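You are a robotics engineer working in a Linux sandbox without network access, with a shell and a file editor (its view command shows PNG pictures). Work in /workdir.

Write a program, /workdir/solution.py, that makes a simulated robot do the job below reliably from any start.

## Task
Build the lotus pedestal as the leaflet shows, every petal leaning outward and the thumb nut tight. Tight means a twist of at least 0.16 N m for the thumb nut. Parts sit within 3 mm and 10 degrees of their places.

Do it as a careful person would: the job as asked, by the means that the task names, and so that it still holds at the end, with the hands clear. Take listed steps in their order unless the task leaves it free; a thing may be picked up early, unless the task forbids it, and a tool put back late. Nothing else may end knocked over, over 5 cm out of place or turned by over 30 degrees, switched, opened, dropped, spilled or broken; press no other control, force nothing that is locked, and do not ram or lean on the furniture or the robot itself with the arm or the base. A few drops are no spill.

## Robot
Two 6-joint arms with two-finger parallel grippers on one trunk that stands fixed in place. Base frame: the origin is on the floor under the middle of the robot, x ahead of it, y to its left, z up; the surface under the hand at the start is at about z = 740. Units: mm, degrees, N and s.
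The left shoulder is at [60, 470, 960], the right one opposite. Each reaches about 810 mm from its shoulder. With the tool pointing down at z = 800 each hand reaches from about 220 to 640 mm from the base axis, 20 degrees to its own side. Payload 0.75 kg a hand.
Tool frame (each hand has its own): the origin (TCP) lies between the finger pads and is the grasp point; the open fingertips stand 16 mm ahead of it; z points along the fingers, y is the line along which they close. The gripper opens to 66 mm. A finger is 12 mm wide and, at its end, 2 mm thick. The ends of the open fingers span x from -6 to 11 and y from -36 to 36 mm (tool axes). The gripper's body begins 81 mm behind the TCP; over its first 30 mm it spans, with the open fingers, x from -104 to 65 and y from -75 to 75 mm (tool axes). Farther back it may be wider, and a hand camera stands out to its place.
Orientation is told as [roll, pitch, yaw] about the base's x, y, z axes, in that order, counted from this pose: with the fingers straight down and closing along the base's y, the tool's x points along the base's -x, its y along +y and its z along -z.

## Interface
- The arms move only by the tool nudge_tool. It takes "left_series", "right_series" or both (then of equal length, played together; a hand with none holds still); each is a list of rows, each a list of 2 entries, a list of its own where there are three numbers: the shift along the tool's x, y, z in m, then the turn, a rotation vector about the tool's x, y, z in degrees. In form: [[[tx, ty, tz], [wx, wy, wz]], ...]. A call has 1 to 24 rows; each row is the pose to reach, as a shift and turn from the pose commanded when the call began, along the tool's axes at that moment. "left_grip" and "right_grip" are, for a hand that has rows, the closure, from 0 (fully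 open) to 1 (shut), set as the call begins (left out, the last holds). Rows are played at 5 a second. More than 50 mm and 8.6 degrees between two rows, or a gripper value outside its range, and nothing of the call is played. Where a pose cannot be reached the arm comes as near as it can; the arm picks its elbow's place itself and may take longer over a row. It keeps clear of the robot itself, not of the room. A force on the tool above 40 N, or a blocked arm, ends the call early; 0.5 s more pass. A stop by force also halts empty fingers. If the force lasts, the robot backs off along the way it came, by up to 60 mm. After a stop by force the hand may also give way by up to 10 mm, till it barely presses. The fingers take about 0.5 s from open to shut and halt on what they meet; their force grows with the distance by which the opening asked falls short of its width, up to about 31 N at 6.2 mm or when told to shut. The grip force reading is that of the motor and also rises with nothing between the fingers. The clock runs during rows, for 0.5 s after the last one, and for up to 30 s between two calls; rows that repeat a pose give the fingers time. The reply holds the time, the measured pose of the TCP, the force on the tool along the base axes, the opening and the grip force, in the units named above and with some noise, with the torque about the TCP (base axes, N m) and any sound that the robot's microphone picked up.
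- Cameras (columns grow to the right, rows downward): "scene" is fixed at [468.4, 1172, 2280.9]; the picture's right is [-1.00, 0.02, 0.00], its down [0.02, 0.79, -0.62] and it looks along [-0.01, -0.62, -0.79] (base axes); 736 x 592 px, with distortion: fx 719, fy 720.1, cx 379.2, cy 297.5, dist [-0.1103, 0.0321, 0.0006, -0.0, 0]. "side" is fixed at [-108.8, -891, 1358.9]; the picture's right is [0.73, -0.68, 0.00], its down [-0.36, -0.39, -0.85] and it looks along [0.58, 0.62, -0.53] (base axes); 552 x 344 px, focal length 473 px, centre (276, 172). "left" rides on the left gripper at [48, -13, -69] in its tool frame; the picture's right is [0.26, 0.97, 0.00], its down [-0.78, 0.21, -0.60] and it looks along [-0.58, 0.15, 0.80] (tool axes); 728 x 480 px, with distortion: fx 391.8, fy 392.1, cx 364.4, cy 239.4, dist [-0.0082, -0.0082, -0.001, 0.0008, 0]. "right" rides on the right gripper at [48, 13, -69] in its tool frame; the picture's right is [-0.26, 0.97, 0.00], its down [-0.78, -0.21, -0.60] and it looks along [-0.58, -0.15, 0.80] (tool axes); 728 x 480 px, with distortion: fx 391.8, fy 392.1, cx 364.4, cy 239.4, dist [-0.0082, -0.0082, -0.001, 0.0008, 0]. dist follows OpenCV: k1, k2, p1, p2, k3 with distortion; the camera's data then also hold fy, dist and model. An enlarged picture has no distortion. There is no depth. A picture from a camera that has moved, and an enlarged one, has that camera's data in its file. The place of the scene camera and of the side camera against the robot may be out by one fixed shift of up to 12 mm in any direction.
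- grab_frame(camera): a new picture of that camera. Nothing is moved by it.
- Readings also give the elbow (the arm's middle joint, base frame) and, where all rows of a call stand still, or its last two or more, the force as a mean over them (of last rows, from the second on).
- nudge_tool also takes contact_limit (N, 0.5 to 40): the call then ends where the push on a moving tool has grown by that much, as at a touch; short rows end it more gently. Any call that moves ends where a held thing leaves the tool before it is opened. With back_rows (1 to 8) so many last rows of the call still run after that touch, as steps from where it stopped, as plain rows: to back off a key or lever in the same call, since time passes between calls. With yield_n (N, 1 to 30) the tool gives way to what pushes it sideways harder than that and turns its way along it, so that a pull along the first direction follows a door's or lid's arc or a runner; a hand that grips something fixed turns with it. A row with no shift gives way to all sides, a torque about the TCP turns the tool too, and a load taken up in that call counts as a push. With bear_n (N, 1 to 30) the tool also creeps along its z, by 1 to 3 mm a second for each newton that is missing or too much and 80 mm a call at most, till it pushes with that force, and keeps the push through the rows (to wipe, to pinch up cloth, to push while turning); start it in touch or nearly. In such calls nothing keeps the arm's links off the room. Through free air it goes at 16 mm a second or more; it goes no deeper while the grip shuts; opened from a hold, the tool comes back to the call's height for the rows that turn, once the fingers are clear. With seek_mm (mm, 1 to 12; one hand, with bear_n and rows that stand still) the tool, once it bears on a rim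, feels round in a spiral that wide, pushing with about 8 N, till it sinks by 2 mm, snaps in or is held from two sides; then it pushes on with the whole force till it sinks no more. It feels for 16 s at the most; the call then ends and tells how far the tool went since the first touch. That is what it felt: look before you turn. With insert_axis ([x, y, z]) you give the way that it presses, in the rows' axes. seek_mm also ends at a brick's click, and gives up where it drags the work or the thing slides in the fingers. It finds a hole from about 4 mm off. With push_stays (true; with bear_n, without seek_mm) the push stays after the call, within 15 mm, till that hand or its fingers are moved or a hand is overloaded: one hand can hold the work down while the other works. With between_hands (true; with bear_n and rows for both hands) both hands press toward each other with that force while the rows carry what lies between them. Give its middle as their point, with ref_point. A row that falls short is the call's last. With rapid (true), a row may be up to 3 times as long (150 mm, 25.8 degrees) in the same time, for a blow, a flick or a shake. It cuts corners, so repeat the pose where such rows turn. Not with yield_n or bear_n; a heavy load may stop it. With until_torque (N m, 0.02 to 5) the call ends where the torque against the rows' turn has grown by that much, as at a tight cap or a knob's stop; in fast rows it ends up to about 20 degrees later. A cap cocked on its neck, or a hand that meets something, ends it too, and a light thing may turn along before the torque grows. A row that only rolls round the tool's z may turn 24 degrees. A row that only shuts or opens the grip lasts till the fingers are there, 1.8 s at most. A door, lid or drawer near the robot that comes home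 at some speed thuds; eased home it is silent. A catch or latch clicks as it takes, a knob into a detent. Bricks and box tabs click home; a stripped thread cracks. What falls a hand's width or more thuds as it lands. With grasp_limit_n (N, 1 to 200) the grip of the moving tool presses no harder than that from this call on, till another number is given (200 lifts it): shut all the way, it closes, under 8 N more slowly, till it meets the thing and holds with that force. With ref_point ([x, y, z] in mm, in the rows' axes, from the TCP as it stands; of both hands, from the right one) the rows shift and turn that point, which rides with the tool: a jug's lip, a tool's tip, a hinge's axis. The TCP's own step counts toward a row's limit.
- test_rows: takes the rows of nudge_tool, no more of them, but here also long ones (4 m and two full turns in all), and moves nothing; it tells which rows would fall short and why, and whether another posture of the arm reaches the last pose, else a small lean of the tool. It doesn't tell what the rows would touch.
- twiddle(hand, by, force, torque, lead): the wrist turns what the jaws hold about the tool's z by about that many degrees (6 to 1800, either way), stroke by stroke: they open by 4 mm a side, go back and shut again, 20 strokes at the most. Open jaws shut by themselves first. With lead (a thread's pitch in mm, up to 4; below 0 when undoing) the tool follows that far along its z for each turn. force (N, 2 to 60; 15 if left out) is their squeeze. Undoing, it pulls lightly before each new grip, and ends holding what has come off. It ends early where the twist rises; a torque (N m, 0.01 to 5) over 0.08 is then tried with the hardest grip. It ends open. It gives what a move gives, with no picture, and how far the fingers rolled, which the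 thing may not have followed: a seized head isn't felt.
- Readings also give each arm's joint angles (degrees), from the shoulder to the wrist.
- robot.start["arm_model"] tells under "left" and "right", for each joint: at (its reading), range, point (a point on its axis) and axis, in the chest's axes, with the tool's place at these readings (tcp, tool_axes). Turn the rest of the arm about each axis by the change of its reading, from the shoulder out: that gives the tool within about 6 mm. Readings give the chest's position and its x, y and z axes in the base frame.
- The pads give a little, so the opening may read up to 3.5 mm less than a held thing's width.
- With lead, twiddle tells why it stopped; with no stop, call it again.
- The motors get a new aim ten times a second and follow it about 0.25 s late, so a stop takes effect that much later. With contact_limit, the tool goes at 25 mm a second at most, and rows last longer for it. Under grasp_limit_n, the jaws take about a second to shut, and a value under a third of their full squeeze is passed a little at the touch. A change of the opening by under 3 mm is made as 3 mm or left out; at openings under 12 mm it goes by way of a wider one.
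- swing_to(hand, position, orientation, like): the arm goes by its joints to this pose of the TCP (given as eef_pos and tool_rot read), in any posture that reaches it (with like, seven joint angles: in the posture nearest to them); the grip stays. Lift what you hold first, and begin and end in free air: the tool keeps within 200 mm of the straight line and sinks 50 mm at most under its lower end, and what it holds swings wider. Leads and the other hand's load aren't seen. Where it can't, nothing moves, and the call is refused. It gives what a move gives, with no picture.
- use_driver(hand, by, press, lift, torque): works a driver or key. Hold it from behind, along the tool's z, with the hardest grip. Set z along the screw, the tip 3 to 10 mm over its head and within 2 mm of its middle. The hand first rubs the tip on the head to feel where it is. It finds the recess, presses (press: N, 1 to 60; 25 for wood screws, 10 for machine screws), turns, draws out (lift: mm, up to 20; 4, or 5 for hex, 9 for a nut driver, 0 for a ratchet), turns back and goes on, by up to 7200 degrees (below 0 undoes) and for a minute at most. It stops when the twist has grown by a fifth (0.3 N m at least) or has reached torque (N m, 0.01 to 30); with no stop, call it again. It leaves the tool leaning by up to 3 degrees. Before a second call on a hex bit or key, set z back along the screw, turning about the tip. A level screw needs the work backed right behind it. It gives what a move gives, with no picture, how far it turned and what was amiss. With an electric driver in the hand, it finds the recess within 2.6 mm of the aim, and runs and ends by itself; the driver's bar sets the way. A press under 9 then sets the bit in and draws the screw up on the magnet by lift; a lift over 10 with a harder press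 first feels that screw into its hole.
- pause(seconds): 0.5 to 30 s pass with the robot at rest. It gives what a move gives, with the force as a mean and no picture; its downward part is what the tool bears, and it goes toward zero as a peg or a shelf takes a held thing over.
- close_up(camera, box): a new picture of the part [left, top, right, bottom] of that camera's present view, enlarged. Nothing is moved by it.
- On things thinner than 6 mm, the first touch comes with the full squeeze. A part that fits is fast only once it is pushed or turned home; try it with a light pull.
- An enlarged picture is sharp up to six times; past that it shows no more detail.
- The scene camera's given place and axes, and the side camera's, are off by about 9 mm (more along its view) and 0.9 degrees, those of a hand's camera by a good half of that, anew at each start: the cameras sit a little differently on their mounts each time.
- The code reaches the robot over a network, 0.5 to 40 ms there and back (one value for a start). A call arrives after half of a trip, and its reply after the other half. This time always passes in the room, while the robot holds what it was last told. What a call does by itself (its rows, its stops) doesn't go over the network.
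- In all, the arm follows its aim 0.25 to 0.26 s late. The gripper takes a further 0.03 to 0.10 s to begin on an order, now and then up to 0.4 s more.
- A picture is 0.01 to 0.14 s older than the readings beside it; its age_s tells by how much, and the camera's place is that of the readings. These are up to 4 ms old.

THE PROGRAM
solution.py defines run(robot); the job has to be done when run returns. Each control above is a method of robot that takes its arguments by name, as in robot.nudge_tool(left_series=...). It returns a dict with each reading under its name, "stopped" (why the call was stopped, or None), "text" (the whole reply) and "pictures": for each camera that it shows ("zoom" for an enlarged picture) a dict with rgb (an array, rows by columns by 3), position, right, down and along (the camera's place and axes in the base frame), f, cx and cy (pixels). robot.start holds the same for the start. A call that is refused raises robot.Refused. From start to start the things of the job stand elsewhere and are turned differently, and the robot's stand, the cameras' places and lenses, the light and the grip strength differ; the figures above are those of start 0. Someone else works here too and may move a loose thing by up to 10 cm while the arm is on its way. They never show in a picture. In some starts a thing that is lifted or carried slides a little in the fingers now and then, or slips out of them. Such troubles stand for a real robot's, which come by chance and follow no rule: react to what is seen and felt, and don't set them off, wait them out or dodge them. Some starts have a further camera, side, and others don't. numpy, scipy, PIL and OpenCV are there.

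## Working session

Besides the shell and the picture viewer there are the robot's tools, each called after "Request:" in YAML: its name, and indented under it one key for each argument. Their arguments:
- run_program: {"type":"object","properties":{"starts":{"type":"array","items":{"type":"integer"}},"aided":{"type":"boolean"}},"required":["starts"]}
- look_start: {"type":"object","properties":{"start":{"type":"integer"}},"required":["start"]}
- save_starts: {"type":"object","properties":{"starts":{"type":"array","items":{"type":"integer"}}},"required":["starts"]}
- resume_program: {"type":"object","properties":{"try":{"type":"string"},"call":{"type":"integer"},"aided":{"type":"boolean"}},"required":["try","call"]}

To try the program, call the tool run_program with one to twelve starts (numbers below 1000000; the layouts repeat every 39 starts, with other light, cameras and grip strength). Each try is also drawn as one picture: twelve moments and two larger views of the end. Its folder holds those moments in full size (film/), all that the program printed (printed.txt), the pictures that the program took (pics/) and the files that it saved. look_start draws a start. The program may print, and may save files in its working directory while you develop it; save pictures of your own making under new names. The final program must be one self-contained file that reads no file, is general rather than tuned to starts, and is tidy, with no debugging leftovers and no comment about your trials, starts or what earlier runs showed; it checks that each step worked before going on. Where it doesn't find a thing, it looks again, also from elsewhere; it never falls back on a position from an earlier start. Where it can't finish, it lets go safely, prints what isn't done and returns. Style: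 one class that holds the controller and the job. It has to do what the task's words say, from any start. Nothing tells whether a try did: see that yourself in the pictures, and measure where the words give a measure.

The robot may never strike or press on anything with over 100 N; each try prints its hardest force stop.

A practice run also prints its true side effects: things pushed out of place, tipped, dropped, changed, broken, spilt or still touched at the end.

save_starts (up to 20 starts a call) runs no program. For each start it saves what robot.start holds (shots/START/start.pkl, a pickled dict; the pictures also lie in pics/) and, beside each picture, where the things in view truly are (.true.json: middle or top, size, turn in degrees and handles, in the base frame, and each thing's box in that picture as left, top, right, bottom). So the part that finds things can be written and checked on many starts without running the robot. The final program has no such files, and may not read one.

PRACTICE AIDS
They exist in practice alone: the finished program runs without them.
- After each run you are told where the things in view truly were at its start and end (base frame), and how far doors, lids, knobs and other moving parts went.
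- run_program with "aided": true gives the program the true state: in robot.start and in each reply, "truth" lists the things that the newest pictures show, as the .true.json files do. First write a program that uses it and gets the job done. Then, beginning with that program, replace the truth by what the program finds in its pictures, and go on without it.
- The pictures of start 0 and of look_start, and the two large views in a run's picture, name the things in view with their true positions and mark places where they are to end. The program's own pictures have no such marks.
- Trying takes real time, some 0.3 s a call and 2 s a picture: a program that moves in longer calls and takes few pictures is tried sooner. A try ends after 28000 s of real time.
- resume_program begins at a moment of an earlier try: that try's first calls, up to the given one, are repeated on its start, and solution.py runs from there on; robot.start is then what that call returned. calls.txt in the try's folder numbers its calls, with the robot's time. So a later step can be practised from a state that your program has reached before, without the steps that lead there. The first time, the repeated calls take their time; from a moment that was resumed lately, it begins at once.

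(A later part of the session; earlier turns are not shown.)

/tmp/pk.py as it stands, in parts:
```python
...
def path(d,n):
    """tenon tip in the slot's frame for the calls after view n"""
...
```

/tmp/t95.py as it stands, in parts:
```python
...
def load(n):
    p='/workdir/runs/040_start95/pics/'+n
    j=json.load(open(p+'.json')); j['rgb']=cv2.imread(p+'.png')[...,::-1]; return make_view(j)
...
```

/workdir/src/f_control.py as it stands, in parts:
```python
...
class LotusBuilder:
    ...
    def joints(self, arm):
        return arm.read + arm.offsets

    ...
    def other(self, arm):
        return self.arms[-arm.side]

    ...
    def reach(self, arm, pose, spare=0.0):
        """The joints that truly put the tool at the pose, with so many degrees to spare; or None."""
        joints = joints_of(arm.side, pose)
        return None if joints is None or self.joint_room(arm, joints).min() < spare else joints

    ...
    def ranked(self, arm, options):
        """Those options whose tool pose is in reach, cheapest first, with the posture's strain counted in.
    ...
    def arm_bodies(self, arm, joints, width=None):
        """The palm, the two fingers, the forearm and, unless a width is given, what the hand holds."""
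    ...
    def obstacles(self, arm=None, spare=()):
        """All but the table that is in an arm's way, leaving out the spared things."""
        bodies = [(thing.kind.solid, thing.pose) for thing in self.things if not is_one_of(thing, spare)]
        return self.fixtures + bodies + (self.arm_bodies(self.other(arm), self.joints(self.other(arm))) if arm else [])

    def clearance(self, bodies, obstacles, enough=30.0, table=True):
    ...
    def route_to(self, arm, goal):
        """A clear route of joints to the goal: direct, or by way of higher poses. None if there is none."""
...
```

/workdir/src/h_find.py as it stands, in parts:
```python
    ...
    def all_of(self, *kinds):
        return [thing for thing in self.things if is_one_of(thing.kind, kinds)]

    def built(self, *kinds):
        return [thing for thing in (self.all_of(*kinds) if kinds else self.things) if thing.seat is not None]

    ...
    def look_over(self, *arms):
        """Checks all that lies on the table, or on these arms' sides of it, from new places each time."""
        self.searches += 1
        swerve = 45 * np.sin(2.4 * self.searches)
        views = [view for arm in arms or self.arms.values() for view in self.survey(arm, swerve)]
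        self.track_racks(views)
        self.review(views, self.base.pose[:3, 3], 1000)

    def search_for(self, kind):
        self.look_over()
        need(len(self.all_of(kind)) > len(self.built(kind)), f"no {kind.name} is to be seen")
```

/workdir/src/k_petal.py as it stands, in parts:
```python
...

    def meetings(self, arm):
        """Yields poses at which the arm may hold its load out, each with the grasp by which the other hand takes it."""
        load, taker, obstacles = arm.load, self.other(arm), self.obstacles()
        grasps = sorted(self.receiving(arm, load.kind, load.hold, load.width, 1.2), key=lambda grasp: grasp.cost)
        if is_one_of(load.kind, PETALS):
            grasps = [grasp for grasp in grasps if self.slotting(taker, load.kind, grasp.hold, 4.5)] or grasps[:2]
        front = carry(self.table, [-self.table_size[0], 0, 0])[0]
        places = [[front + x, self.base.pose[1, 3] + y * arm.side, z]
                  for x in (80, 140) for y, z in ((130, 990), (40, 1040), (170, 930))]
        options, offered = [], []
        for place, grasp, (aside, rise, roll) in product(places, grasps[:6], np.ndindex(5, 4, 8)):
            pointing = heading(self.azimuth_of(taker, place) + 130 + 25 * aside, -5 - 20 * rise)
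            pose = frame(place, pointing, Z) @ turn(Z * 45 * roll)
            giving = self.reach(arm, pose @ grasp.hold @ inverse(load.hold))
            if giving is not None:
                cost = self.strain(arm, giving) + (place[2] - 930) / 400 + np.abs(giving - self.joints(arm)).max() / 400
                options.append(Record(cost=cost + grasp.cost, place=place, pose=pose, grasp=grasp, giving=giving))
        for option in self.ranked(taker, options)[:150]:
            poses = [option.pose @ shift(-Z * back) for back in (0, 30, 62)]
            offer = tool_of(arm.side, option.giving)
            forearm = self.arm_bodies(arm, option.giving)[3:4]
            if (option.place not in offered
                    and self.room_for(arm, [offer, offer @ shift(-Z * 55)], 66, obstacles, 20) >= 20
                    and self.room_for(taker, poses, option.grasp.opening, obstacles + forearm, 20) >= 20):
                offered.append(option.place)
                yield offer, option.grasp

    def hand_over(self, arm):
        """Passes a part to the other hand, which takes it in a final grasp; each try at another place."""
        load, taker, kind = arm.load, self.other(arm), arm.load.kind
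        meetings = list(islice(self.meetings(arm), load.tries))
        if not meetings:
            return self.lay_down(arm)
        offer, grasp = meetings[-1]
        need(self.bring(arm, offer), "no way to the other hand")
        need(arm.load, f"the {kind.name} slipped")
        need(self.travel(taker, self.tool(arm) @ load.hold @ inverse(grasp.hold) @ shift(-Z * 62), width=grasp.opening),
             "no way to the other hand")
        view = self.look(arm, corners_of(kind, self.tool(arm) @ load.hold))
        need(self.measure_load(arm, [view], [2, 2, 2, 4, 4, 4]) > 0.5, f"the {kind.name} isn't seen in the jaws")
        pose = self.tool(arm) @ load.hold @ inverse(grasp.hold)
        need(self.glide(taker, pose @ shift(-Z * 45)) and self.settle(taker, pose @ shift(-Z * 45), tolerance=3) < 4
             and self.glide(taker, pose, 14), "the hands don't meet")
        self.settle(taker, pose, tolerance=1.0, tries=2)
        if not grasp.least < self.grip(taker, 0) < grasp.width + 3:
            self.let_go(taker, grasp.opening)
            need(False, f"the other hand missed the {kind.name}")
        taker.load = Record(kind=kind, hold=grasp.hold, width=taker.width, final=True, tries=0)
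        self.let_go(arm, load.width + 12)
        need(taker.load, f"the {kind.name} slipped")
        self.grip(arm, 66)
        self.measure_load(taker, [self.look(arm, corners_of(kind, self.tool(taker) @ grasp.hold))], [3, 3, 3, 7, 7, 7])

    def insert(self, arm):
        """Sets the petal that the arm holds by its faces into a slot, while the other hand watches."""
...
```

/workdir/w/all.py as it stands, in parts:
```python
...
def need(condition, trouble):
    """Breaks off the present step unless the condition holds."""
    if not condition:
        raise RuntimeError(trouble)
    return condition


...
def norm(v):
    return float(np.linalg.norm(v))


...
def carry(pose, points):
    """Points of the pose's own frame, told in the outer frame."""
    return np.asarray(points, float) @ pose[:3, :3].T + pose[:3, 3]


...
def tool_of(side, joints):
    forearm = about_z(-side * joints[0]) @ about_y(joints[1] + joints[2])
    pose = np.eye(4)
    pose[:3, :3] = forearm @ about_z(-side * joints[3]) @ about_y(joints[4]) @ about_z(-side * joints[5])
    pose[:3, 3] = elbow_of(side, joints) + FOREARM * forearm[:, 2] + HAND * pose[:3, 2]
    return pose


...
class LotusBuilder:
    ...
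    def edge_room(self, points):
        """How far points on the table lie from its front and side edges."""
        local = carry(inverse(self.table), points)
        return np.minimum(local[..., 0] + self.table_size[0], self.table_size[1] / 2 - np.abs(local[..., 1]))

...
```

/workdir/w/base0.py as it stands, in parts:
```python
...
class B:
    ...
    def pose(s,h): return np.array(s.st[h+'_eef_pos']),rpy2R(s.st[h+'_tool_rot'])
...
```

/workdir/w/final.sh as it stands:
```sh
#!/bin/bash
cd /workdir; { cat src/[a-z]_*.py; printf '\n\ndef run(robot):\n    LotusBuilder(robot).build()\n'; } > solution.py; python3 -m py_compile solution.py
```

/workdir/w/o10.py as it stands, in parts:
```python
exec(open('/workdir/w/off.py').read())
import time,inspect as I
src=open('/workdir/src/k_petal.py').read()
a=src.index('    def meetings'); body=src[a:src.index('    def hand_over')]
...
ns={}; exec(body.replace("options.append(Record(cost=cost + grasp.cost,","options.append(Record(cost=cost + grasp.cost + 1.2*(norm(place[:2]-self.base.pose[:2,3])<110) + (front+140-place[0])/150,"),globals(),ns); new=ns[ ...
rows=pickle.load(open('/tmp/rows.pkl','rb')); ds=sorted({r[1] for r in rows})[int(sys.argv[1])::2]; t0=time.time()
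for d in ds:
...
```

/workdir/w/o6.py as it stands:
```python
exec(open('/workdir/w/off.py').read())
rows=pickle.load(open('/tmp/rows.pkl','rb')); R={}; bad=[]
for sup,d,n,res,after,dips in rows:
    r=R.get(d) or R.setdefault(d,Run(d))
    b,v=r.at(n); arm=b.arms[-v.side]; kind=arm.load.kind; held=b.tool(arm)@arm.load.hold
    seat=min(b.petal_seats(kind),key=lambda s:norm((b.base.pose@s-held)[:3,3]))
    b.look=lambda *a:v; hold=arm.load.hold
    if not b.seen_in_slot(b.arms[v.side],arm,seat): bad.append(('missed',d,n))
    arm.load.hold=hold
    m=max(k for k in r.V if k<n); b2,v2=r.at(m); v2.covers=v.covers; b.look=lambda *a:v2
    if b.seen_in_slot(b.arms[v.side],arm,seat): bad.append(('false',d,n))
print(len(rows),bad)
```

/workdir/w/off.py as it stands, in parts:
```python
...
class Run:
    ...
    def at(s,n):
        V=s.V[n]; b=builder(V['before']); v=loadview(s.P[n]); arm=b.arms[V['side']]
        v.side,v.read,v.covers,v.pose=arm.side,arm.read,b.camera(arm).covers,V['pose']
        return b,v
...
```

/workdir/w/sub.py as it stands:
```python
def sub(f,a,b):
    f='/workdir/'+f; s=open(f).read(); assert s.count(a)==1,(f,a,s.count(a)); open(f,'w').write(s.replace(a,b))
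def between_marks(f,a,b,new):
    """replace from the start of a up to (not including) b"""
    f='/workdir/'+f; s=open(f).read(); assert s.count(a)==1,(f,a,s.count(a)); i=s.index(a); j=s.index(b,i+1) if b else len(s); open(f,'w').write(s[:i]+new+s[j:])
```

```bash
cd /workdir && python3 - <<'E'
import sys; sys.path.insert(0,'w')
from sub import sub
sub('src/k_petal.py','''        """Yields poses at which the arm may hold its load out, each with the grasp by which the other hand takes it."""
''','''        """Yields poses at which the arm may hold its load out, each with the grasp by which the other hand takes it.

        Low places, well in from the table's edge and not above the flower, come first: what drops there isn't lost.
        """
''')
sub('src/k_petal.py','for x in (80, 140) for y, z','for x in (80, 140, 185) for y, z')
sub('src/k_petal.py','''                options.append(Record(cost=cost + grasp.cost, place=place, pose=pose, grasp=grasp, giving=giving))
        for option in self.ranked(taker, options)[:150]:''','''                cost += (front + 185 - place[0]) / 170 + 1.2 * (norm(place[:2] - self.base.pose[:2, 3]) < 110)
                options.append(Record(cost=cost + grasp.cost, place=place, pose=pose, grasp=grasp, giving=giving))
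        for option in self.ranked(taker, options)[:400]:''')
sub('src/h_find.py','''        self.look_over()
        need(len(self.all_of(kind)) > len(self.built(kind)), f"no {kind.name} is to be seen")
''','''        if self.vain_searches < 7:
            self.look_over()
        found = len(self.all_of(kind)) > len(self.built(kind))
        self.vain_searches += not found
        need(found, f"no {kind.name} is to be seen")
''')
E
grep -n "self.searches" src/f_control.py
cat > w/o11.py <<'E'
exec(open('/workdir/w/off.py').read())
import time,textwrap
src=open('/workdir/src/k_petal.py').read()
body=textwrap.dedent(src[src.index('    def meetings'):src.index('    def hand_over')]).replace('yield offer, option.grasp','yield option,offer')
ns={}; exec(body,globals(),ns); new=ns['meetings']
rows=pickle.load(open('/tmp/rows.pkl','rb')); ds=sorted({r[1] for r in rows})[int(sys.argv[1])::2]; t0=time.time()
for d in ds:
    r=Run(d); last=-99; got=0
    for n in sorted(r.V)[len(r.V)//4:]:
        if n-last<150 or got>2 or time.time()-t0>45: continue
        try: b,v=r.at(n)
        except Exception: continue
        arm=b.arms[v.side]
        if arm.load and not arm.load.final and not b.other(arm).load:
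            last=n; got+=1; front=carry(b.table,[-b.table_size[0],0,0])[0]; t=time.time()
            o,offer=next(new(b,arm),(None,None)); t=time.time()-t
            if o is None: print(d[-12:],n,None,round(t,1)); continue
            tk=b.other(arm); g=b.reach(arm,offer); route=b.route_to(arm,g)
            P=np.array([tool_of(arm.side,q)[:3,3] for a,c in zip([b.joints(arm)]+list(route),route) for q in np.linspace(a,c,8)]) if route is not None else None
            print(d[-12:],n,arm.load.kind.name[:5],(round(o.place[0]-front),round(norm(o.place[:2]-b.base.pose[:2,3])),o.place[2],round(float(o.cost),2),round(float(o.grasp.cost),2)),round(t,1),
              round(b.clearance(b.arm_bodies(arm,g),b.obstacles())),round(b.clearance(b.arm_bodies(tk,b.reach(tk,o.pose)),b.obstacles())),None if P is None else (round(b.edge_room(P).min()),round(np.linalg.norm(P[:,:2]-b.base.pose[:2,3],axis=1).min())),flush=True)
E
(OMP_NUM_THREADS=1 timeout 60 python3 w/o11.py 0 > /tmp/o0 2>&1 &  OMP_NUM_THREADS=1 timeout 60 python3 w/o11.py 1 > /tmp/o1 2>&1; wait); cat /tmp/o0 /tmp/o1 | cut -c1-150
```

```text
14:        self.searches, self.setbacks, self.twist, self.clock = 0, 0, 0.0, 0.0
/029_start10 272 large (185, 154, 990, 0.91, 0.12) 1.0 30 30 (127, 158)
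/029_start10 435 large (185, 153, 990, 1.47, 0.59) 0.5 30 30 (190, 174)
/029_start10 619 small (80, 132, 990, 1.73, 0.43) 0.4 30 30 (94, 136)
/029_start19 267 large (185, 191, 930, 0.56, 0.01) 1.2 30 30 (96, 203)
/029_start19 417 large (185, 191, 930, 0.73, 0.0) 1.4 30 30 (136, 173)
/029_start19 581 small (80, 130, 990, 2.55, 0.67) 0.6 30 25 (91, 144)
/029_start25 288 large (185, 148, 990, 0.81, 0.01) 1.2 30 26 (130, 159)
/029_start25 455 large (185, 183, 930, 1.68, 0.66) 0.8 30 23 (108, 205)
/029_start25 606 small (185, 147, 990, 1.19, 0.56) 0.6 30 29 (83, 165)
/029_start28 231 large (185, 162, 990, 0.78, 0.01) 1.0 30 30 (54, 183)
/029_start28 458 large (185, 163, 990, 1.56, 0.73) 1.1 30 30 (169, 167)
/029_start28 637 small (185, 163, 990, 0.97, 0.4) 0.6 30 30 (129, 185)
/029_start30 233 large (185, 147, 990, 0.5, 0.01) 1.3 30 30 (139, 155)
/029_start30 405 large (185, 185, 930, 0.77, 0.07) 1.5 30 24 (162, 205)
/029_start30 591 small (80, 133, 990, 1.57, 0.41) 0.4 30 30 (50, 142)
/035_start14 272 large (185, 110, 1040, 0.99, 0.31) 1.4 30 30 (170, 101)
/035_start14 424 large (185, 167, 990, 0.95, 0.25) 0.8 30 30 (182, 184)
/035_start14 592 small (185, 111, 1040, 1.02, 0.4) 0.3 30 30 (166, 121)
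/035_start31 279 large (185, 183, 930, 0.43, 0.01) 1.0 30 30 (142, 204)
/035_start31 431 large (185, 183, 930, 0.98, 0.11) 1.1 30 23 (166, 204)
/035_start31 613 small (140, 132, 990, 1.29, 0.4) 0.4 30 30 (158, 146)
/035_start34 284 large (185, 160, 990, 0.74, 0.01) 0.8 30 30 (135, 170)
/035_start34 506 large (185, 160, 990, 1.04, 0.29) 1.6 30 30 (187, 179)
/035_start34 672 small (185, 161, 990, 0.95, 0.42) 0.5 30 30 (56, 171)
/035_start36 229 large (185, 161, 990, 0.76, 0.02) 1.3 30 29 (86, 148)
/029_start17 502 large (80, 130, 990, 1.84, 0.16) 1.0 30 25 (93, 150)
/029_start23 231 large (185, 147, 990, 0.48, 0.0) 1.2 30 30 (70, 68)
/029_start23 404 None 0.0
/029_start23 554 small (140, 133, 990, 1.31, 0.4) 0.4 30 30 (64, 146)
/029_start27 264 large (185, 163, 990, 0.85, 0.01) 1.0 30 30 (99, 184)
/029_start27 482 large (185, 198, 930, 0.44, 0.02) 1.1 30 30 (146, 218)
/029_start27 644 small (185, 197, 930, 1.03, 0.4) 0.4 30 30 (52, 213)
/029_start29 285 large (185, 191, 930, 0.64, 0.01) 1.2 30 30 (188, 211)
/029_start29 567 None 0.0
/029_start29 760 small (80, 131, 990, 2.3, 0.87) 0.7 30 30 (103, 138)
s/029_start7 211 large (185, 187, 930, 0.51, 0.01) 1.4 30 30 (87, 198)
s/029_start7 367 large (185, 150, 990, 0.73, 0.01) 1.5 30 30 (63, 161)
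s/029_start7 612 small (185, 150, 990, 1.16, 0.42) 0.4 30 30 (80, 167)
/035_start23 356 large (185, 185, 930, 0.7, 0.16) 0.7 30 23 (129, 207)
/035_start23 568 small (140, 133, 990, 1.46, 0.43) 0.4 30 30 (129, 142)
/035_start23 817 None 0.0
/035_start32 242 large (185, 180, 930, 0.3, 0.01) 1.9 30 30 (130, 179)
/035_start32 415 large (185, 146, 990, 0.59, 0.01) 1.7 30 30 (176, 154)
```

```bash
cd /workdir && python3 - <<'E'
import sys; sys.path.insert(0,'w')
from sub import sub
sub('src/f_control.py','''        self.searches, self.setbacks, self.twist, self.clock = 0, 0, 0.0, 0.0
''','''        self.searches = self.vain_searches = self.setbacks = 0
        self.twist, self.clock = 0.0, 0.0
''')
E
bash w/final.sh && python3 w/lint.py && sed 's/in rows:/in rows[::6]:/' w/o6.py > /tmp/o6s.py && timeout 60 python3 /tmp/o6s.py; diff old/c13/solution.py solution.py; mkdir -p old/c14 && cp -r src solution.py old/c14/; md5sum solution.py
```

```text
undefined []
unused ['LotusBuilder']
self? set() unused methods {'build'}
long 0 lines 2838
245 []
533,535c533,553
< def make_view(picture):
<     """A picture without distortion, with the camera pose that the robot reports for it."""
<     rgb, f = np.ascontiguousarray(picture["rgb"]), picture["f"]
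---
> TABLE_HUE = np.array([0.86, 1, 0.81])
> 
> 
> def table_hue(rgb):
>     """The colour of the greenest quarter of a picture, as a share of its green."""
>     colours = cv2.resize(rgb, None, fx=0.125, fy=0.125, interpolation=cv2.INTER_AREA).reshape(-1, 3) + 4.0
>     colours = colours[colours[:, 1] >= min(40, np.median(colours[:, 1]))]
>     hues = colours / colours[:, 1:2]
>     return np.median(hues[np.argsort(hues[:, 0])[:len(hues) // 4]], axis=0)
> 
> 
> def cooled(rgb, hue):
>     """A picture in which the table has that hue, rid of a warm cast. What is overexposed stays so."""
>     gains = np.clip(TABLE_HUE / hue, [0.85, 1, 1], [1, 1, 1.1])
>     gains = gains + (1 - gains) * np.clip((rgb - 215.0) / 40, 0, 1)
>     return np.round(rgb * gains).astype(np.uint8)
> 
> 
> def make_view(picture, hue):
>     """A picture without distortion or warm cast, with the camera pose that the robot reports for it."""
>     rgb, f = cooled(picture["rgb"], hue), picture["f"]
846a865,872
> def shade_of_mouth(view, slot):
>     """How bright a slot's mouth is against what lies around it; an empty one is dark."""
>     grid = np.array([[x, y, 0.0] for x in (-1, 0, 1) for y in (-1, 0, 1)])
>     points = carry(slot, np.vstack([grid * [1.2, 2.8, 0], np.delete(grid, 4, 0) * [4.5, 7, 0]]))
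>     reds = cv2.remap(view.smooth, project(view, points)[None].astype(np.float32), None, cv2.INTER_LINEAR)[0, :, 0] + 1
>     return np.median(reds[:9]) / np.percentile(reds[9:], 25)
> 
> 
1026c1052
<                                   learnt_lag=np.zeros((2, 6)), lens=robot.start["pictures"][name], load=None)
---
>                                   learnt_lag=np.zeros((2, 6)), lens=robot.start["pictures"][name], hues=[], load=None)
1031c1057,1058
<         self.searches, self.setbacks, self.twist, self.clock = 0, 0, 0.0, 0.0
---
>         self.searches = self.vain_searches = self.setbacks = 0
>         self.twist, self.clock = 0.0, 0.0
1372c1399
<             view = make_view(self.robot.close_up(camera=arm.name, box=box)["pictures"]["zoom"])
---
>             picture = self.robot.close_up(camera=arm.name, box=box)["pictures"]["zoom"]
1374c1401,1404
<             view = make_view(self.robot.grab_frame(camera=arm.name)["pictures"][arm.name])
---
>             picture = self.robot.grab_frame(camera=arm.name)["pictures"][arm.name]
>         if not arm.hues or not box and self.table is None:
>             arm.hues.append(table_hue(np.ascontiguousarray(picture["rgb"])))
>         view = make_view(picture, np.median(arm.hues, axis=0))
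1704,1705c1734,1738
<         self.look_over()
<         need(len(self.all_of(kind)) > len(self.built(kind)), f"no {kind.name} is to be seen")
---
>         if self.vain_searches < 7:
>             self.look_over()
>         found = len(self.all_of(kind)) > len(self.built(kind))
>         self.vain_searches += not found
>         need(found, f"no {kind.name} is to be seen")
2361c2394,2397
<         """Yields poses at which the arm may hold its load out, each with the grasp by which the other hand takes it."""
---
>         """Yields poses at which the arm may hold its load out, each with the grasp by which the other hand takes it.
> 
>         Low places, well in from the table's edge and not above the flower, come first: what drops there isn't lost.
>         """
2368c2404
<                   for x in (80, 140) for y, z in ((130, 990), (40, 1040), (170, 930))]
---
>                   for x in (80, 140, 185) for y, z in ((130, 990), (40, 1040), (170, 930))]
2375a2412
>                 cost += (front + 185 - place[0]) / 170 + 1.2 * (norm(place[:2] - self.base.pose[:2, 3]) < 110)
2377c2414
<         for option in self.ranked(taker, options)[:150]:
---
>         for option in self.ranked(taker, options)[:400]:
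2436c2473
<         if short > 4.5 or not self.seen_in_slot(watcher, arm, seat):
---
>         if short > 3.5 or not self.seen_in_slot(watcher, arm, seat):
2443c2480
<         """Whether the watching hand sees the held petal down in its slot, rather than slid or swivelled in the jaws."""
---
>         """Whether the watching hand sees the held petal down in its slot, not beside it or slid in the jaws."""
2448,2449c2485
<         sunk = max(fit_across([view], kind, guess, [1.5, 1.5, 1.5, 3, 3, 3], self.shapes(), 3).support
<                    for guess in (pose, self.tool(arm) @ arm.load.hold))
---
>         sunk = fit_across([view], kind, pose, [1.5, 1.5, 1.5, 3, 3, 3], self.shapes(), 3).support
2454c2490
<         return sunk > 0.45
---
>         return sunk > 0.45 and shade_of_mouth(view, pose) > (0.65 if kind is SMALL_PETAL else 0.45)
414496909d5fa24657607a3fba5da41a  solution.py
```

Request:
run_program:
  starts: [76,77,78,79,80,81,82,83,84,85]

```text
start 76: the program ran to its end; ended at 2429 s after 1533 calls; force stops 0; side effects: lotus small on the floor; picture: runs/042_start76/film.png
truly, at the start (base frame, mm): pedestal base middle [400.0, 60.0, 844.0], turned -60.0 degrees; petal skirt middle [420.0, 249.0, 755.0], turned -88.0 degrees; ribbed bead middle [309.0, 259.0, 751.0], turned -22.0 degrees; flower plate middle [410.0, -110.0, 748.0], turned -90.0 degrees; wide petal ring middle [418.0, -224.0, 754.0], turned -93.0 degrees; narrow petal ring middle [429.0, 388.0, 753.0], turned -85.0 degrees; stamen collar middle [297.0, -91.0, 746.0], turned 49.0 degrees; seed pod middle [423.0, -347.0, 757.0], turned -70.0 degrees; large petal middle [478.0, 551.0, 746.0], turned 142.0 degrees; large petal middle [654.0, 506.0, 746.0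], turned 129.0 degrees; large petal middle [324.0, 498.0, 746.0], turned -163.0 degrees; large petal middle [584.0, 503.0, 781.0], turned 178.0 degrees; large petal middle [608.0, 583.0, 746.0], turned -103.0 degrees; large petal middle [662.0, 359.0, 746.0], turned -106.0 degrees; small petal middle [453.0, -452.0, 746.0], turned -57.0 degrees; small petal middle [555.0, -215.0, 763.0], turned -109.0 degrees
truly, at the end (base frame, mm): pedestal base middle [343.0, -32.0, 844.0], turned 166.0 degrees; petal skirt middle [343.0, -33.0, 781.0], turned 119.0 degrees; ribbed bead middle [343.0, -33.0, 807.0], turned 72.0 degrees; flower plate middle [342.0, -33.0, 826.0], turned -171.0 degrees; wide petal ring middle [342.0, -33.0, 849.0], turned -134.0 degrees; narrow petal ring middle [342.0, -32.0, 876.0], turned -14.0 degrees; stamen collar middle [342.0, -33.0, 895.0], turned -152.0 degrees; seed pod middle [343.0, -33.0, 917.0], turned -117.0 degrees; large petal middle [289.0, -19.0, 872.0], turned 166.0 degrees; large petal middle [357.0, -86.0, 872.0], turned -74.0 degrees; large petal middle [328.0, 21.0, 872.0], turned 106.0 degrees; large petal middle [396.0, -47.0, 872.0], turned -14.0 degrees; large petal middle [304.0, -72.0, 872.0], turned -134.0 degrees; large petal middle [381.0, 7.0, 872.0], turned 46.0 degrees; small petal middle [333.0, -69.0, 896.0], turned -104.0 degrees; small petal middle [115.0, -447.0, 6.0], turned -65.0 degrees
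Setback at 686 s: the hands don't meet.
Setback at 1160 s: the other hand missed the small petal.
Setback at 1236 s: the small petal missed its slot.
Setback at 1275 s: the small petal missed its slot.
Setback at 1346 s: the grip on the small petal failed.
Setback at 1434 s: the small petal isn't where it was.
Setback at 1504 s: no small petal is to be seen.
Setback at 1573 s: no small petal is to be seen.
Setback at 1641 s: no small petal is to be seen.
Setback at 1742 s: the small petal isn't where it was.
Setback at 1811 s: no small petal is to be seen.
Setback at 1881 s: no small petal is to be seen.
Setback at 1993 s: the small petal isn't where it was.
Setback at 2268 s: the thumb nut doesn't get tight.
Built; the thumb nut took 0.26 N m.

start 77: the program ran to its end; ended at 1570 s after 1007 calls; force stops 0; side effects: none; picture: runs/042_start77/film.png
truly, at the start (base frame, mm): pedestal base middle [366.0, -108.0, 844.0], turned 4.0 degrees; petal skirt middle [380.0, 78.0, 755.0], turned -99.0 degrees; ribbed bead middle [454.0, 195.0, 751.0], turned -82.0 degrees; flower plate middle [382.0, -272.0, 748.0], turned -94.0 degrees; wide petal ring middle [416.0, -408.0, 754.0], turned -87.0 degrees; narrow petal ring middle [330.0, 212.0, 753.0], turned 9.0 degrees; stamen collar middle [296.0, -240.0, 746.0], turned -6.0 degrees; seed pod middle [472.0, -575.0, 757.0], turned -43.0 degrees; large petal middle [334.0, 443.0, 746.0], turned 88.0 degrees; large petal middle [419.0, 296.0, 746.0], turned 179.0 degrees; large petal middle [301.0, 307.0, 746.0], turned -148.0 degrees; large petal middle [659.0, 280.0, 746.0], turned -53.0 degrees; large petal middle [518.0, 420.0, 746.0], turned -74.0 degrees; large petal middle [664.0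, 177.0, 746.0], turned -30.0 degrees; small petal middle [388.0, -603.0, 746.0], turned -60.0 degrees; small petal middle [318.0, -597.0, 746.0], turned -45.0 degrees
truly, at the end (base frame, mm): pedestal base middle [343.0, -98.0, 844.0], turned 114.0 degrees; petal skirt middle [343.0, -97.0, 781.0], turned -53.0 degrees; ribbed bead middle [344.0, -97.0, 807.0], turned -51.0 degrees; flower plate middle [343.0, -98.0, 826.0], turned -37.0 degrees; wide petal ring middle [343.0, -98.0, 849.0], turned -7.0 degrees; narrow petal ring middle [343.0, -98.0, 876.0], turned 114.0 degrees; stamen collar middle [343.0, -98.0, 895.0], turned -140.0 degrees; seed pod middle [343.0, -98.0, 917.0], turned -11.0 degrees; large petal middle [398.0, -104.0, 872.0], turned -7.0 degrees; large petal middle [288.0, -91.0, 872.0], turned 173.0 degrees; large petal middle [365.0, -149.0, 872.0], turned -67.0 degrees; large petal middle [321.0, -47.0, 872.0], turned 113.0 degrees; large petal middle [310.0, -142.0, 872.0], turned -127.0 degrees; large petal middle [376.0, -53.0, 872.0], turned 53.0 degrees; small petal middle [339.0, -135.0, 896.0], turned -96.0 degrees; small petal middle [374.0, -120.0, 896.0], turned -36.0 degrees
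Setback at 392 s: the grip on the large petal failed.
Setback at 1364 s: the thumb nut isn't where it was.
Setback at 1370 s: the thumb nut isn't where it was.
Built; the thumb nut took 0.31 N m.

start 78: the program ran to its end; ended at 1730 s after 1079 calls; force stops 0; side effects: none; picture: runs/042_start78/film.png
truly, at the start (base frame, mm): pedestal base middle [421.0, -49.0, 844.0], turned 85.0 degrees; petal skirt middle [459.0, 117.0, 755.0], turned -80.0 degrees; ribbed bead middle [318.0, 150.0, 751.0], turned -112.0 degrees; flower plate middle [428.0, -215.0, 748.0], turned -106.0 degrees; wide petal ring middle [460.0, -337.0, 754.0], turned 94.0 degrees; narrow petal ring middle [389.0, 254.0, 753.0], turned 179.0 degrees; stamen collar middle [325.0, -241.0, 746.0], turned -163.0 degrees; seed pod middle [642.0, -602.0, 757.0], turned -84.0 degrees; large petal middle [717.0, 190.0, 746.0], turned -80.0 degrees; large petal middle [727.0, 291.0, 773.0], turned 22.0 degrees; large petal middle [385.0, 415.0, 746.0], turned 79.0 degrees; large petal middle [492.0, 269.0, 746.0], turned -12.0 degrees; large petal middle [720.0, 379.0, 746.0], turned -79.0 degrees; large petal middle [507.0, 475.0, 746.0], turned 54.0 degrees; small petal middle [597.0, -334.0, 777.0], turned -172.0 degrees; small petal middle [461.0, -551.0, 746.0], turned -101.0 degrees
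truly, at the end (base frame, mm): pedestal base middle [399.0, -69.0, 844.0], turned -73.0 degrees; petal skirt middle [400.0, -68.0, 781.0], turned 89.0 degrees; ribbed bead middle [399.0, -68.0, 807.0], turned 16.0 degrees; flower plate middle [400.0, -68.0, 826.0], turned 35.0 degrees; wide petal ring middle [400.0, -69.0, 849.0], turned -75.0 degrees; narrow petal ring middle [400.0, -69.0, 876.0], turned 48.0 degrees; stamen collar middle [400.0, -69.0, 895.0], turned 118.0 degrees; seed pod middle [399.0, -69.0, 917.0], turned -57.0 degrees; large petal middle [361.0, -108.0, 872.0], turned -135.0 degrees; large petal middle [453.0, -83.0, 872.0], turned -15.0 degrees; large petal middle [439.0, -29.0, 872.0], turned 45.0 degrees; large petal middle [414.0, -122.0, 872.0], turned -75.0 degrees; large petal middle [346.0, -54.0, 872.0], turned 165.0 degrees; large petal middle [385.0, -15.0, 872.0], turned 105.0 degrees; small petal middle [364.0, -80.0, 896.0], turned -162.0 degrees; small petal middle [435.0, -57.0, 896.0], turned 18.0 degrees
Setback at 808 s: the grip on the large petal failed.
Setback at 1390 s: the small petal isn't where it was.
Built; the thumb nut took 0.30 N m.

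start 79: the program ran to its end; ended at 1992 s after 1260 calls; force stops 0; side effects: none; picture: runs/042_start79/film.png
truly, at the start (base frame, mm): pedestal base middle [390.0, 21.0, 844.0], turned -82.0 degrees; petal skirt middle [469.0, 263.0, 755.0], turned 95.0 degrees; ribbed bead middle [345.0, 282.0, 751.0], turned -124.0 degrees; flower plate middle [471.0, -141.0, 748.0], turned -89.0 degrees; wide petal ring middle [452.0, -293.0, 754.0], turned -88.0 degrees; narrow petal ring middle [361.0, 182.0, 753.0], turned 175.0 degrees; stamen collar middle [399.0, -430.0, 746.0], turned -173.0 degrees; seed pod middle [541.0, -507.0, 757.0], turned 174.0 degrees; large petal middle [721.0, 389.0, 746.0], turned -83.0 degrees; large petal middle [566.0, 538.0, 746.0], turned 13.0 degrees; large petal middle [385.0, 414.0, 746.0], turned 27.0 degrees; large petal middle [466.0, 401.0, 746.0], turned -94.0 degrees; large petal middle [707.0, 307.0, 746.0], turned 80.0 degrees; large petal middle [377.0, 509.0, 746.0], turned -97.0 degrees; small petal middle [528.0, -264.0, 746.0], turned 105.0 degrees; small petal middle [368.0, -209.0, 746.0], turned -104.0 degrees
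truly, at the end (base frame, mm): pedestal base middle [389.0, -48.0, 844.0], turned -62.0 degrees; petal skirt middle [390.0, -48.0, 781.0], turned -68.0 degrees; ribbed bead middle [390.0, -48.0, 807.0], turned -17.0 degrees; flower plate middle [389.0, -48.0, 826.0], turned -26.0 degrees; wide petal ring middle [390.0, -48.0, 849.0], turned -4.0 degrees; narrow petal ring middle [390.0, -48.0, 876.0], turned -1.0 degrees; stamen collar middle [390.0, -47.0, 895.0], turned 14.0 degrees; seed pod middle [389.0, -48.0, 917.0], turned -147.0 degrees; large petal middle [445.0, -52.0, 872.0], turned -4.0 degrees; large petal middle [334.0, -44.0, 872.0], turned 176.0 degrees; large petal middle [358.0, -94.0, 872.0], turned -124.0 degrees; large petal middle [366.0, 2.0, 872.0], turned 116.0 degrees; large petal middle [421.0, -3.0, 872.0], turned 56.0 degrees; large petal middle [413.0, -98.0, 872.0], turned -64.0 degrees; small petal middle [357.0, -29.0, 896.0], turned 149.0 degrees; small petal middle [422.0, -67.0, 896.0], turned -31.0 degrees
Setback at 212 s: the ribbed bead slipped.
Setback at 398 s: the grip on the large petal failed.
Setback at 419 s: the grip on the large petal failed.
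Setback at 745 s: the large petal isn't where it was.
Setback at 866 s: the large petal slipped.
Setback at 1117 s: the small petal isn't where it was.
Setback at 1557 s: the small petal slipped.
Built; the thumb nut took 0.28 N m.

start 80: the program ran to its end; ended at 1706 s after 1087 calls; force stops 0; side effects: none; picture: runs/042_start80/film.png
truly, at the start (base frame, mm): pedestal base middle [400.0, -90.0, 844.0], turned -60.0 degrees; petal skirt middle [400.0, 85.0, 755.0], turned -90.0 degrees; ribbed bead middle [404.0, 204.0, 751.0], turned 157.0 degrees; flower plate middle [400.0, -267.0, 748.0], turned -82.0 degrees; wide petal ring middle [415.0, -382.0, 754.0], turned -92.0 degrees; narrow petal ring middle [290.0, 133.0, 753.0], turned -77.0 degrees; stamen collar middle [300.0, -360.0, 746.0], turned -40.0 degrees; seed pod middle [587.0, -589.0, 757.0], turned 107.0 degrees; large petal middle [530.0, 429.0, 746.0], turned 0.0 degrees; large petal middle [662.0, 222.0, 746.0], turned -101.0 degrees; large petal middle [524.0, 174.0, 781.0], turned 180.0 degrees; large petal middle [461.0, 323.0, 746.0], turned 8.0 degrees; large petal middle [664.0, 305.0, 746.0], turned -144.0 degrees; large petal middle [350.0, 380.0, 746.0], turned -124.0 degrees; small petal middle [310.0, -516.0, 746.0], turned 18.0 degrees; small petal middle [444.0, -535.0, 746.0], turned 24.0 degrees
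truly, at the end (base frame, mm): pedestal base middle [358.0, -96.0, 844.0], turned 55.0 degrees; petal skirt middle [358.0, -97.0, 781.0], turned -17.0 degrees; ribbed bead middle [358.0, -96.0, 807.0], turned 126.0 degrees; flower plate middle [358.0, -97.0, 826.0], turned 145.0 degrees; wide petal ring middle [358.0, -96.0, 849.0], turned 115.0 degrees; narrow petal ring middle [358.0, -96.0, 876.0], turned -125.0 degrees; stamen collar middle [358.0, -96.0, 895.0], turned 159.0 degrees; seed pod middle [357.0, -96.0, 917.0], turned -161.0 degrees; large petal middle [326.0, -141.0, 872.0], turned -125.0 degrees; large petal middle [334.0, -46.0, 872.0], turned 115.0 degrees; large petal middle [303.0, -91.0, 872.0], turned 175.0 degrees; large petal middle [382.0, -146.0, 872.0], turned -65.0 degrees; large petal middle [389.0, -50.0, 872.0], turned 55.0 degrees; large petal middle [413.0, -101.0, 872.0], turned -5.0 degrees; small petal middle [392.0, -81.0, 896.0], turned 25.0 degrees; small petal middle [389.0, -118.0, 896.0], turned -35.0 degrees
Setback at 506 s: the large petal isn't where it was.
Built; the thumb nut took 0.26 N m.

start 81: the program ran to its end; ended at 1752 s after 1121 calls; force stops 0; side effects: none; picture: runs/042_start81/film.png
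truly, at the start (base frame, mm): pedestal base middle [368.0, 69.0, 844.0], turned 72.0 degrees; petal skirt middle [313.0, 301.0, 755.0], turned 88.0 degrees; ribbed bead middle [308.0, 444.0, 751.0], turned -25.0 degrees; flower plate middle [418.0, -106.0, 748.0], turned -92.0 degrees; wide petal ring middle [440.0, -299.0, 754.0], turned 176.0 degrees; narrow petal ring middle [432.0, 412.0, 753.0], turned 162.0 degrees; stamen collar middle [317.0, -127.0, 746.0], turned -140.0 degrees; seed pod middle [449.0, -419.0, 757.0], turned 155.0 degrees; large petal middle [507.0, 534.0, 746.0], turned -11.0 degrees; large petal middle [397.0, 595.0, 746.0], turned 89.0 degrees; large petal middle [413.0, 269.0, 746.0], turned 105.0 degrees; large petal middle [665.0, 502.0, 746.0], turned -49.0 degrees; large petal middle [665.0, 390.0, 746.0], turned -133.0 degrees; large petal middle [594.0, 324.0, 781.0], turned 180.0 degrees; small petal middle [361.0, -202.0, 746.0], turned 155.0 degrees; small petal middle [321.0, -456.0, 746.0], turned -150.0 degrees
truly, at the end (base frame, mm): pedestal base middle [345.0, -27.0, 844.0], turned 26.0 degrees; petal skirt middle [344.0, -27.0, 781.0], turned -63.0 degrees; ribbed bead middle [345.0, -27.0, 807.0], turned 123.0 degrees; flower plate middle [344.0, -27.0, 826.0], turned -148.0 degrees; wide petal ring middle [345.0, -27.0, 849.0], turned 86.0 degrees; narrow petal ring middle [345.0, -27.0, 876.0], turned -154.0 degrees; stamen collar middle [345.0, -26.0, 895.0], turned 155.0 degrees; seed pod middle [345.0, -27.0, 917.0], turned 138.0 degrees; large petal middle [299.0, 4.0, 872.0], turned 146.0 degrees; large petal middle [295.0, -52.0, 872.0], turned -154.0 degrees; large petal middle [349.0, 28.0, 872.0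], turned 86.0 degrees; large petal middle [342.0, -82.0, 872.0], turned -94.0 degrees; large petal middle [391.0, -58.0, 872.0], turned -34.0 degrees; large petal middle [395.0, -2.0, 872.0], turned 26.0 degrees; small petal middle [362.0, -61.0, 896.0], turned -64.0 degrees; small petal middle [324.0, -58.0, 896.0], turned -124.0 degrees
Setback at 1011 s: the small petal missed its slot.
Built; the thumb nut took 0.27 N m.

start 82: the program ran to its end; ended at 2172 s after 1362 calls; force stops 0; side effects: none; picture: runs/042_start82/film.png
truly, at the start (base frame, mm): pedestal base middle [450.0, 10.0, 844.0], turned -60.0 degrees; petal skirt middle [413.0, 210.0, 755.0], turned -124.0 degrees; ribbed bead middle [373.0, 356.0, 751.0], turned -19.0 degrees; flower plate middle [471.0, -170.0, 748.0], turned -93.0 degrees; wide petal ring middle [468.0, -303.0, 754.0], turned -74.0 degrees; narrow petal ring middle [425.0, 523.0, 753.0], turned -67.0 degrees; stamen collar middle [367.0, -148.0, 746.0], turned -98.0 degrees; seed pod middle [438.0, -423.0, 757.0], turned 137.0 degrees; large petal middle [499.0, 398.0, 746.0], turned 27.0 degrees; large petal middle [542.0, 534.0, 746.0], turned 180.0 degrees; large petal middle [574.0, 274.0, 781.0], turned 180.0 degrees; large petal middle [634.0, 522.0, 746.0], turned 165.0 degrees; large petal middle [711.0, 415.0, 746.0], turned -100.0 degrees; large petal middle [711.0, 288.0, 746.0], turned 44.0 degrees; small petal middle [350.0, -279.0, 746.0], turned -8.0 degrees; small petal middle [700.0, -306.0, 746.0], turned -105.0 degrees
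truly, at the end (base frame, mm): pedestal base middle [397.0, -68.0, 844.0], turned 52.0 degrees; petal skirt middle [397.0, -68.0, 781.0], turned -170.0 degrees; ribbed bead middle [397.0, -67.0, 807.0], turned -53.0 degrees; flower plate middle [397.0, -67.0, 826.0], turned 6.0 degrees; wide petal ring middle [397.0, -68.0, 849.0], turned -7.0 degrees; narrow petal ring middle [397.0, -68.0, 876.0], turned -4.0 degrees; stamen collar middle [397.0, -67.0, 895.0], turned 47.0 degrees; seed pod middle [396.0, -67.0, 917.0], turned 168.0 degrees; large petal middle [363.0, -112.0, 872.0], turned -127.0 degrees; large petal middle [452.0, -75.0, 872.0], turned -7.0 degrees; large petal middle [342.0, -60.0, 872.0], turned 173.0 degrees; large petal middle [418.0, -119.0, 872.0], turned -67.0 degrees; large petal middle [430.0, -24.0, 872.0], turned 53.0 degrees; large petal middle [375.0, -17.0, 872.0], turned 113.0 degrees; small petal middle [394.0, -105.0, 896.0], turned -94.0 degrees; small petal middle [399.0, -30.0, 896.0], turned 86.0 degrees
Setback at 220 s: the ribbed bead isn't where it was.
Setback at 230 s: the ribbed bead isn't where it was.
Setback at 497 s: the large petal isn't where it was.
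Setback at 846 s: the large petal isn't where it was.
Setback at 907 s: the base can't be moved.
Setback at 910 s: the base can't be moved.
Setback at 914 s: the base can't be moved.
Setback at 1003 s: the large petal missed its slot.
Setback at 1044 s: the large petal missed its slot.
Setback at 1058 s: the slot is taken.
Setback at 1119 s: the grip on the large petal failed.
Setback at 1141 s: the grip on the large petal failed.
Setback at 1587 s: the small petal slipped.
Setback at 1713 s: the small petal missed its slot.
Built; the thumb nut took 0.26 N m.

start 83: the program ran to its end; ended at 2388 s after 1439 calls; force stops 0; side effects: none; picture: runs/042_start83/film.png
truly, at the start (base frame, mm): pedestal base middle [462.0, 65.0, 844.0], turned -110.0 degrees; petal skirt middle [456.0, 240.0, 755.0], turned -179.0 degrees; ribbed bead middle [702.0, 596.0, 751.0], turned 71.0 degrees; flower plate middle [519.0, -116.0, 748.0], turned -84.0 degrees; wide petal ring middle [507.0, -231.0, 754.0], turned -87.0 degrees; narrow petal ring middle [455.0, 404.0, 753.0], turned 10.0 degrees; stamen collar middle [383.0, -354.0, 746.0], turned -60.0 degrees; seed pod middle [474.0, -357.0, 757.0], turned -111.0 degrees; large petal middle [549.0, 450.0, 746.0], turned -128.0 degrees; large petal middle [427.0, 491.0, 746.0], turned -91.0 degrees; large petal middle [585.0, 327.0, 781.0], turned 174.0 degrees; large petal middle [733.0, 488.0, 746.0], turned -88.0 degrees; large petal middle [520.0, 561.0, 746.0], turned -74.0 degrees; large petal middle [780.0, 369.0, 774.0], turned 17.0 degrees; small petal middle [419.0, -93.0, 746.0], turned 130.0 degrees; small petal middle [770.0, -402.0, 746.0], turned 77.0 degrees
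truly, at the end (base frame, mm): pedestal base middle [400.0, -58.0, 844.0], turned 19.0 degrees; petal skirt middle [400.0, -57.0, 781.0], turned -65.0 degrees; ribbed bead middle [400.0, -57.0, 807.0], turned 131.0 degrees; flower plate middle [400.0, -57.0, 826.0], turned 96.0 degrees; wide petal ring middle [400.0, -58.0, 849.0], turned 139.0 degrees; narrow petal ring middle [400.0, -58.0, 876.0], turned 79.0 degrees; stamen collar middle [400.0, -57.0, 895.0], turned 112.0 degrees; seed pod middle [400.0, -58.0, 917.0], turned 109.0 degrees; large petal middle [411.0, -3.0, 872.0], turned 79.0 degrees; large petal middle [442.0, -94.0, 872.0], turned -41.0 degrees; large petal middle [348.0, -76.0, 872.0], turned -161.0 degrees; large petal middle [358.0, -21.0, 872.0], turned 139.0 degrees; large petal middle [452.0, -39.0, 872.0], turned 19.0 degrees; large petal middle [389.0, -112.0, 872.0], turned -101.0 degrees; small petal middle [388.0, -22.0, 896.0], turned 109.0 degrees; small petal middle [437.0, -64.0, 896.0], turned -11.0 degrees
Setback at 173 s: the petal skirt isn't where it was.
Setback at 180 s: the petal skirt isn't where it was.
Setback at 569 s: the large petal isn't where it was.
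Setback at 994 s: the large petal slipped.
Setback at 1468 s: the grip on the small petal failed.
Setback at 1772 s: the small petal isn't where it was.
Setback at 1809 s: the small petal isn't where it was.
Setback at 1851 s: the small petal isn't where it was.
Setback at 1879 s: the grip on the small petal failed.
Setback at 2249 s: the thumb nut doesn't get tight.
Built; the thumb nut took 0.27 N m.

start 84: the program ran to its end; ended at 2102 s after 1353 calls; force stops 0; side effects: none; picture: runs/042_start84/film.png
truly, at the start (base frame, mm): pedestal base middle [451.0, 45.0, 844.0], turned -92.0 degrees; petal skirt middle [441.0, 200.0, 755.0], turned 87.0 degrees; ribbed bead middle [769.0, 426.0, 751.0], turned 175.0 degrees; flower plate middle [507.0, -151.0, 748.0], turned -88.0 degrees; wide petal ring middle [499.0, -306.0, 754.0], turned 164.0 degrees; narrow petal ring middle [412.0, 363.0, 753.0], turned 153.0 degrees; stamen collar middle [394.0, -390.0, 746.0], turned 36.0 degrees; seed pod middle [402.0, -190.0, 757.0], turned -94.0 degrees; large petal middle [641.0, 496.0, 746.0], turned -22.0 degrees; large petal middle [530.0, 347.0, 746.0], turned 0.0 degrees; large petal middle [607.0, 235.0, 754.0], turned -53.0 degrees; large petal middle [666.0, 575.0, 746.0], turned -3.0 degrees; large petal middle [532.0, 459.0, 746.0], turned -35.0 degrees; large petal middle [757.0, 309.0, 746.0], turned 90.0 degrees; small petal middle [764.0, -295.0, 746.0], turned -52.0 degrees; small petal middle [760.0, -385.0, 746.0], turned -138.0 degrees
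truly, at the end (base frame, mm): pedestal base middle [423.0, -61.0, 844.0], turned -179.0 degrees; petal skirt middle [422.0, -61.0, 781.0], turned -35.0 degrees; ribbed bead middle [423.0, -61.0, 807.0], turned 78.0 degrees; flower plate middle [423.0, -61.0, 826.0], turned 143.0 degrees; wide petal ring middle [423.0, -61.0, 849.0], turned 1.0 degrees; narrow petal ring middle [423.0, -61.0, 876.0], turned 64.0 degrees; stamen collar middle [423.0, -61.0, 895.0], turned -162.0 degrees; seed pod middle [423.0, -61.0, 917.0], turned 158.0 degrees; large petal middle [450.0, -12.0, 872.0], turned 61.0 degrees; large petal middle [368.0, -63.0, 872.0], turned -179.0 degrees; large petal middle [397.0, -110.0, 872.0], turned -119.0 degrees; large petal middle [478.0, -59.0, 872.0], turned 1.0 degrees; large petal middle [394.0, -13.0, 872.0], turned 121.0 degrees; large petal middle [452.0, -108.0, 872.0], turned -59.0 degrees; small petal middle [457.0, -77.0, 896.0], turned -26.0 degrees; small petal middle [454.0, -40.0, 896.0], turned 34.0 degrees
Setback at 1205 s: the grip on the small petal failed.
Setback at 1882 s: the thumb nut doesn't get tight.
Built; the thumb nut took 0.34 N m.

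start 85: the program ran to its end; ended at 3813 s after 2554 calls; force stops 0; side effects: none; picture: runs/042_start85/film.png
truly, at the start (base frame, mm): pedestal base middle [363.0, -12.0, 844.0], turned -92.0 degrees; petal skirt middle [392.0, 178.0, 755.0], turned -92.0 degrees; ribbed bead middle [437.0, 284.0, 751.0], turned -178.0 degrees; flower plate middle [401.0, -168.0, 748.0], turned -110.0 degrees; wide petal ring middle [429.0, -320.0, 754.0], turned -87.0 degrees; narrow petal ring middle [406.0, 514.0, 753.0], turned 60.0 degrees; stamen collar middle [317.0, -302.0, 746.0], turned -109.0 degrees; seed pod middle [415.0, -492.0, 757.0], turned -94.0 degrees; large petal middle [655.0, 320.0, 746.0], turned 150.0 degrees; large petal middle [304.0, 222.0, 746.0], turned 0.0 degrees; large petal middle [514.0, 268.0, 781.0], turned -177.0 degrees; large petal middle [337.0, 358.0, 746.0], turned -91.0 degrees; large petal middle [552.0, 532.0, 746.0], turned 170.0 degrees; large petal middle [672.0, 450.0, 746.0], turned 82.0 degrees; small petal middle [417.0, -396.0, 746.0], turned 131.0 degrees; small petal middle [651.0, -361.0, 746.0], turned 73.0 degrees
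truly, at the end (base frame, mm): pedestal base middle [368.0, -25.0, 844.0], turned -73.0 degrees; petal skirt middle [369.0, -26.0, 781.0], turned 119.0 degrees; ribbed bead middle [369.0, -25.0, 807.0], turned 16.0 degrees; flower plate middle [369.0, -25.0, 826.0], turned -48.0 degrees; wide petal ring middle [368.0, -25.0, 849.0], turned 50.0 degrees; narrow petal ring middle [369.0, -25.0, 876.0], turned -73.0 degrees; stamen collar middle [369.0, -25.0, 895.0], turned 130.0 degrees; seed pod middle [369.0, -25.0, 917.0], turned 172.0 degrees; large petal middle [405.0, 17.0, 872.0], turned 50.0 degrees; large petal middle [387.0, -77.0, 872.0], turned -70.0 degrees; large petal middle [314.0, -16.0, 872.0], turned 170.0 degrees; large petal middle [333.0, -68.0, 872.0], turned -130.0 degrees; large petal middle [423.0, -35.0, 872.0], turned -10.0 degrees; large petal middle [350.0, 27.0, 872.0], turned 110.0 degrees; small petal middle [361.0, -62.0, 896.0], turned -103.0 degrees; small petal middle [341.0, 1.0, 896.0], turned 137.0 degrees
Setback at 376 s: the large petal slipped.
Setback at 399 s: the large petal isn't where it was.
Setback at 542 s: the large petal isn't where it was.
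Setback at 921 s: the stamen collar isn't where it was.
Setback at 937 s: the stamen collar isn't where it was.
Setback at 1006 s: the stamen collar isn't where it was.
Setback at 1012 s: the stamen collar isn't where it was.
Setback at 1414 s: the grip on the small petal failed.
Setback at 1477 s: the small petal slipped.
Setback at 1503 s: the small petal slipped.
Setback at 1556 s: the small petal slipped.
Setback at 1607 s: the grip on the small petal failed.
Setback at 1632 s: the grip on the small petal failed.
Setback at 1662 s: the small petal slipped.
Setback at 1688 s: the grip on the small petal failed.
Setback at 1898 s: the small petal isn't seen in the jaws.
Setback at 1918 s: the small petal isn't seen in the jaws.
Setback at 1941 s: the small petal isn't seen in the jaws.
Setback at 2120 s: the thumb nut doesn't go over the stud.
Setback at 2148 s: the thumb nut isn't seen in the jaws.
Setback at 2154 s: the thumb nut isn't seen in the jaws.
Setback at 2160 s: the thumb nut isn't seen in the jaws.
Setback at 2194 s: the thumb nut slipped.
Setback at 2261 s: the thumb nut isn't where it was.
Setback at 2388 s: the thumb nut isn't where it was.
Setback at 2663 s: it took too many tries.
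Setback at 2943 s: it took too many tries.
Setback at 3112 s: the thumb nut slipped.
Setback at 3208 s: the thumb nut slipped.
Setback at 3271 s: the thumb nut isn't where it was.
Setback at 3297 s: the thumb nut isn't where it was.
Setback at 3366 s: the thumb nut isn't seen in the jaws.
Setback at 3371 s: the thumb nut isn't seen in the jaws.
Setback at 3376 s: the thumb nut isn't seen in the jaws.
Setback at 3403 s: the thumb nut isn't seen in the jaws.
Setback at 3408 s: the thumb nut isn't seen in the jaws.
Setback at 3413 s: the thumb nut isn't seen in the jaws.
Setback at 3680 s: the thumb nut doesn't get tight.
Gave up: the thumb nut doesn't get tight.
Not done: thumb nut not tight.
```

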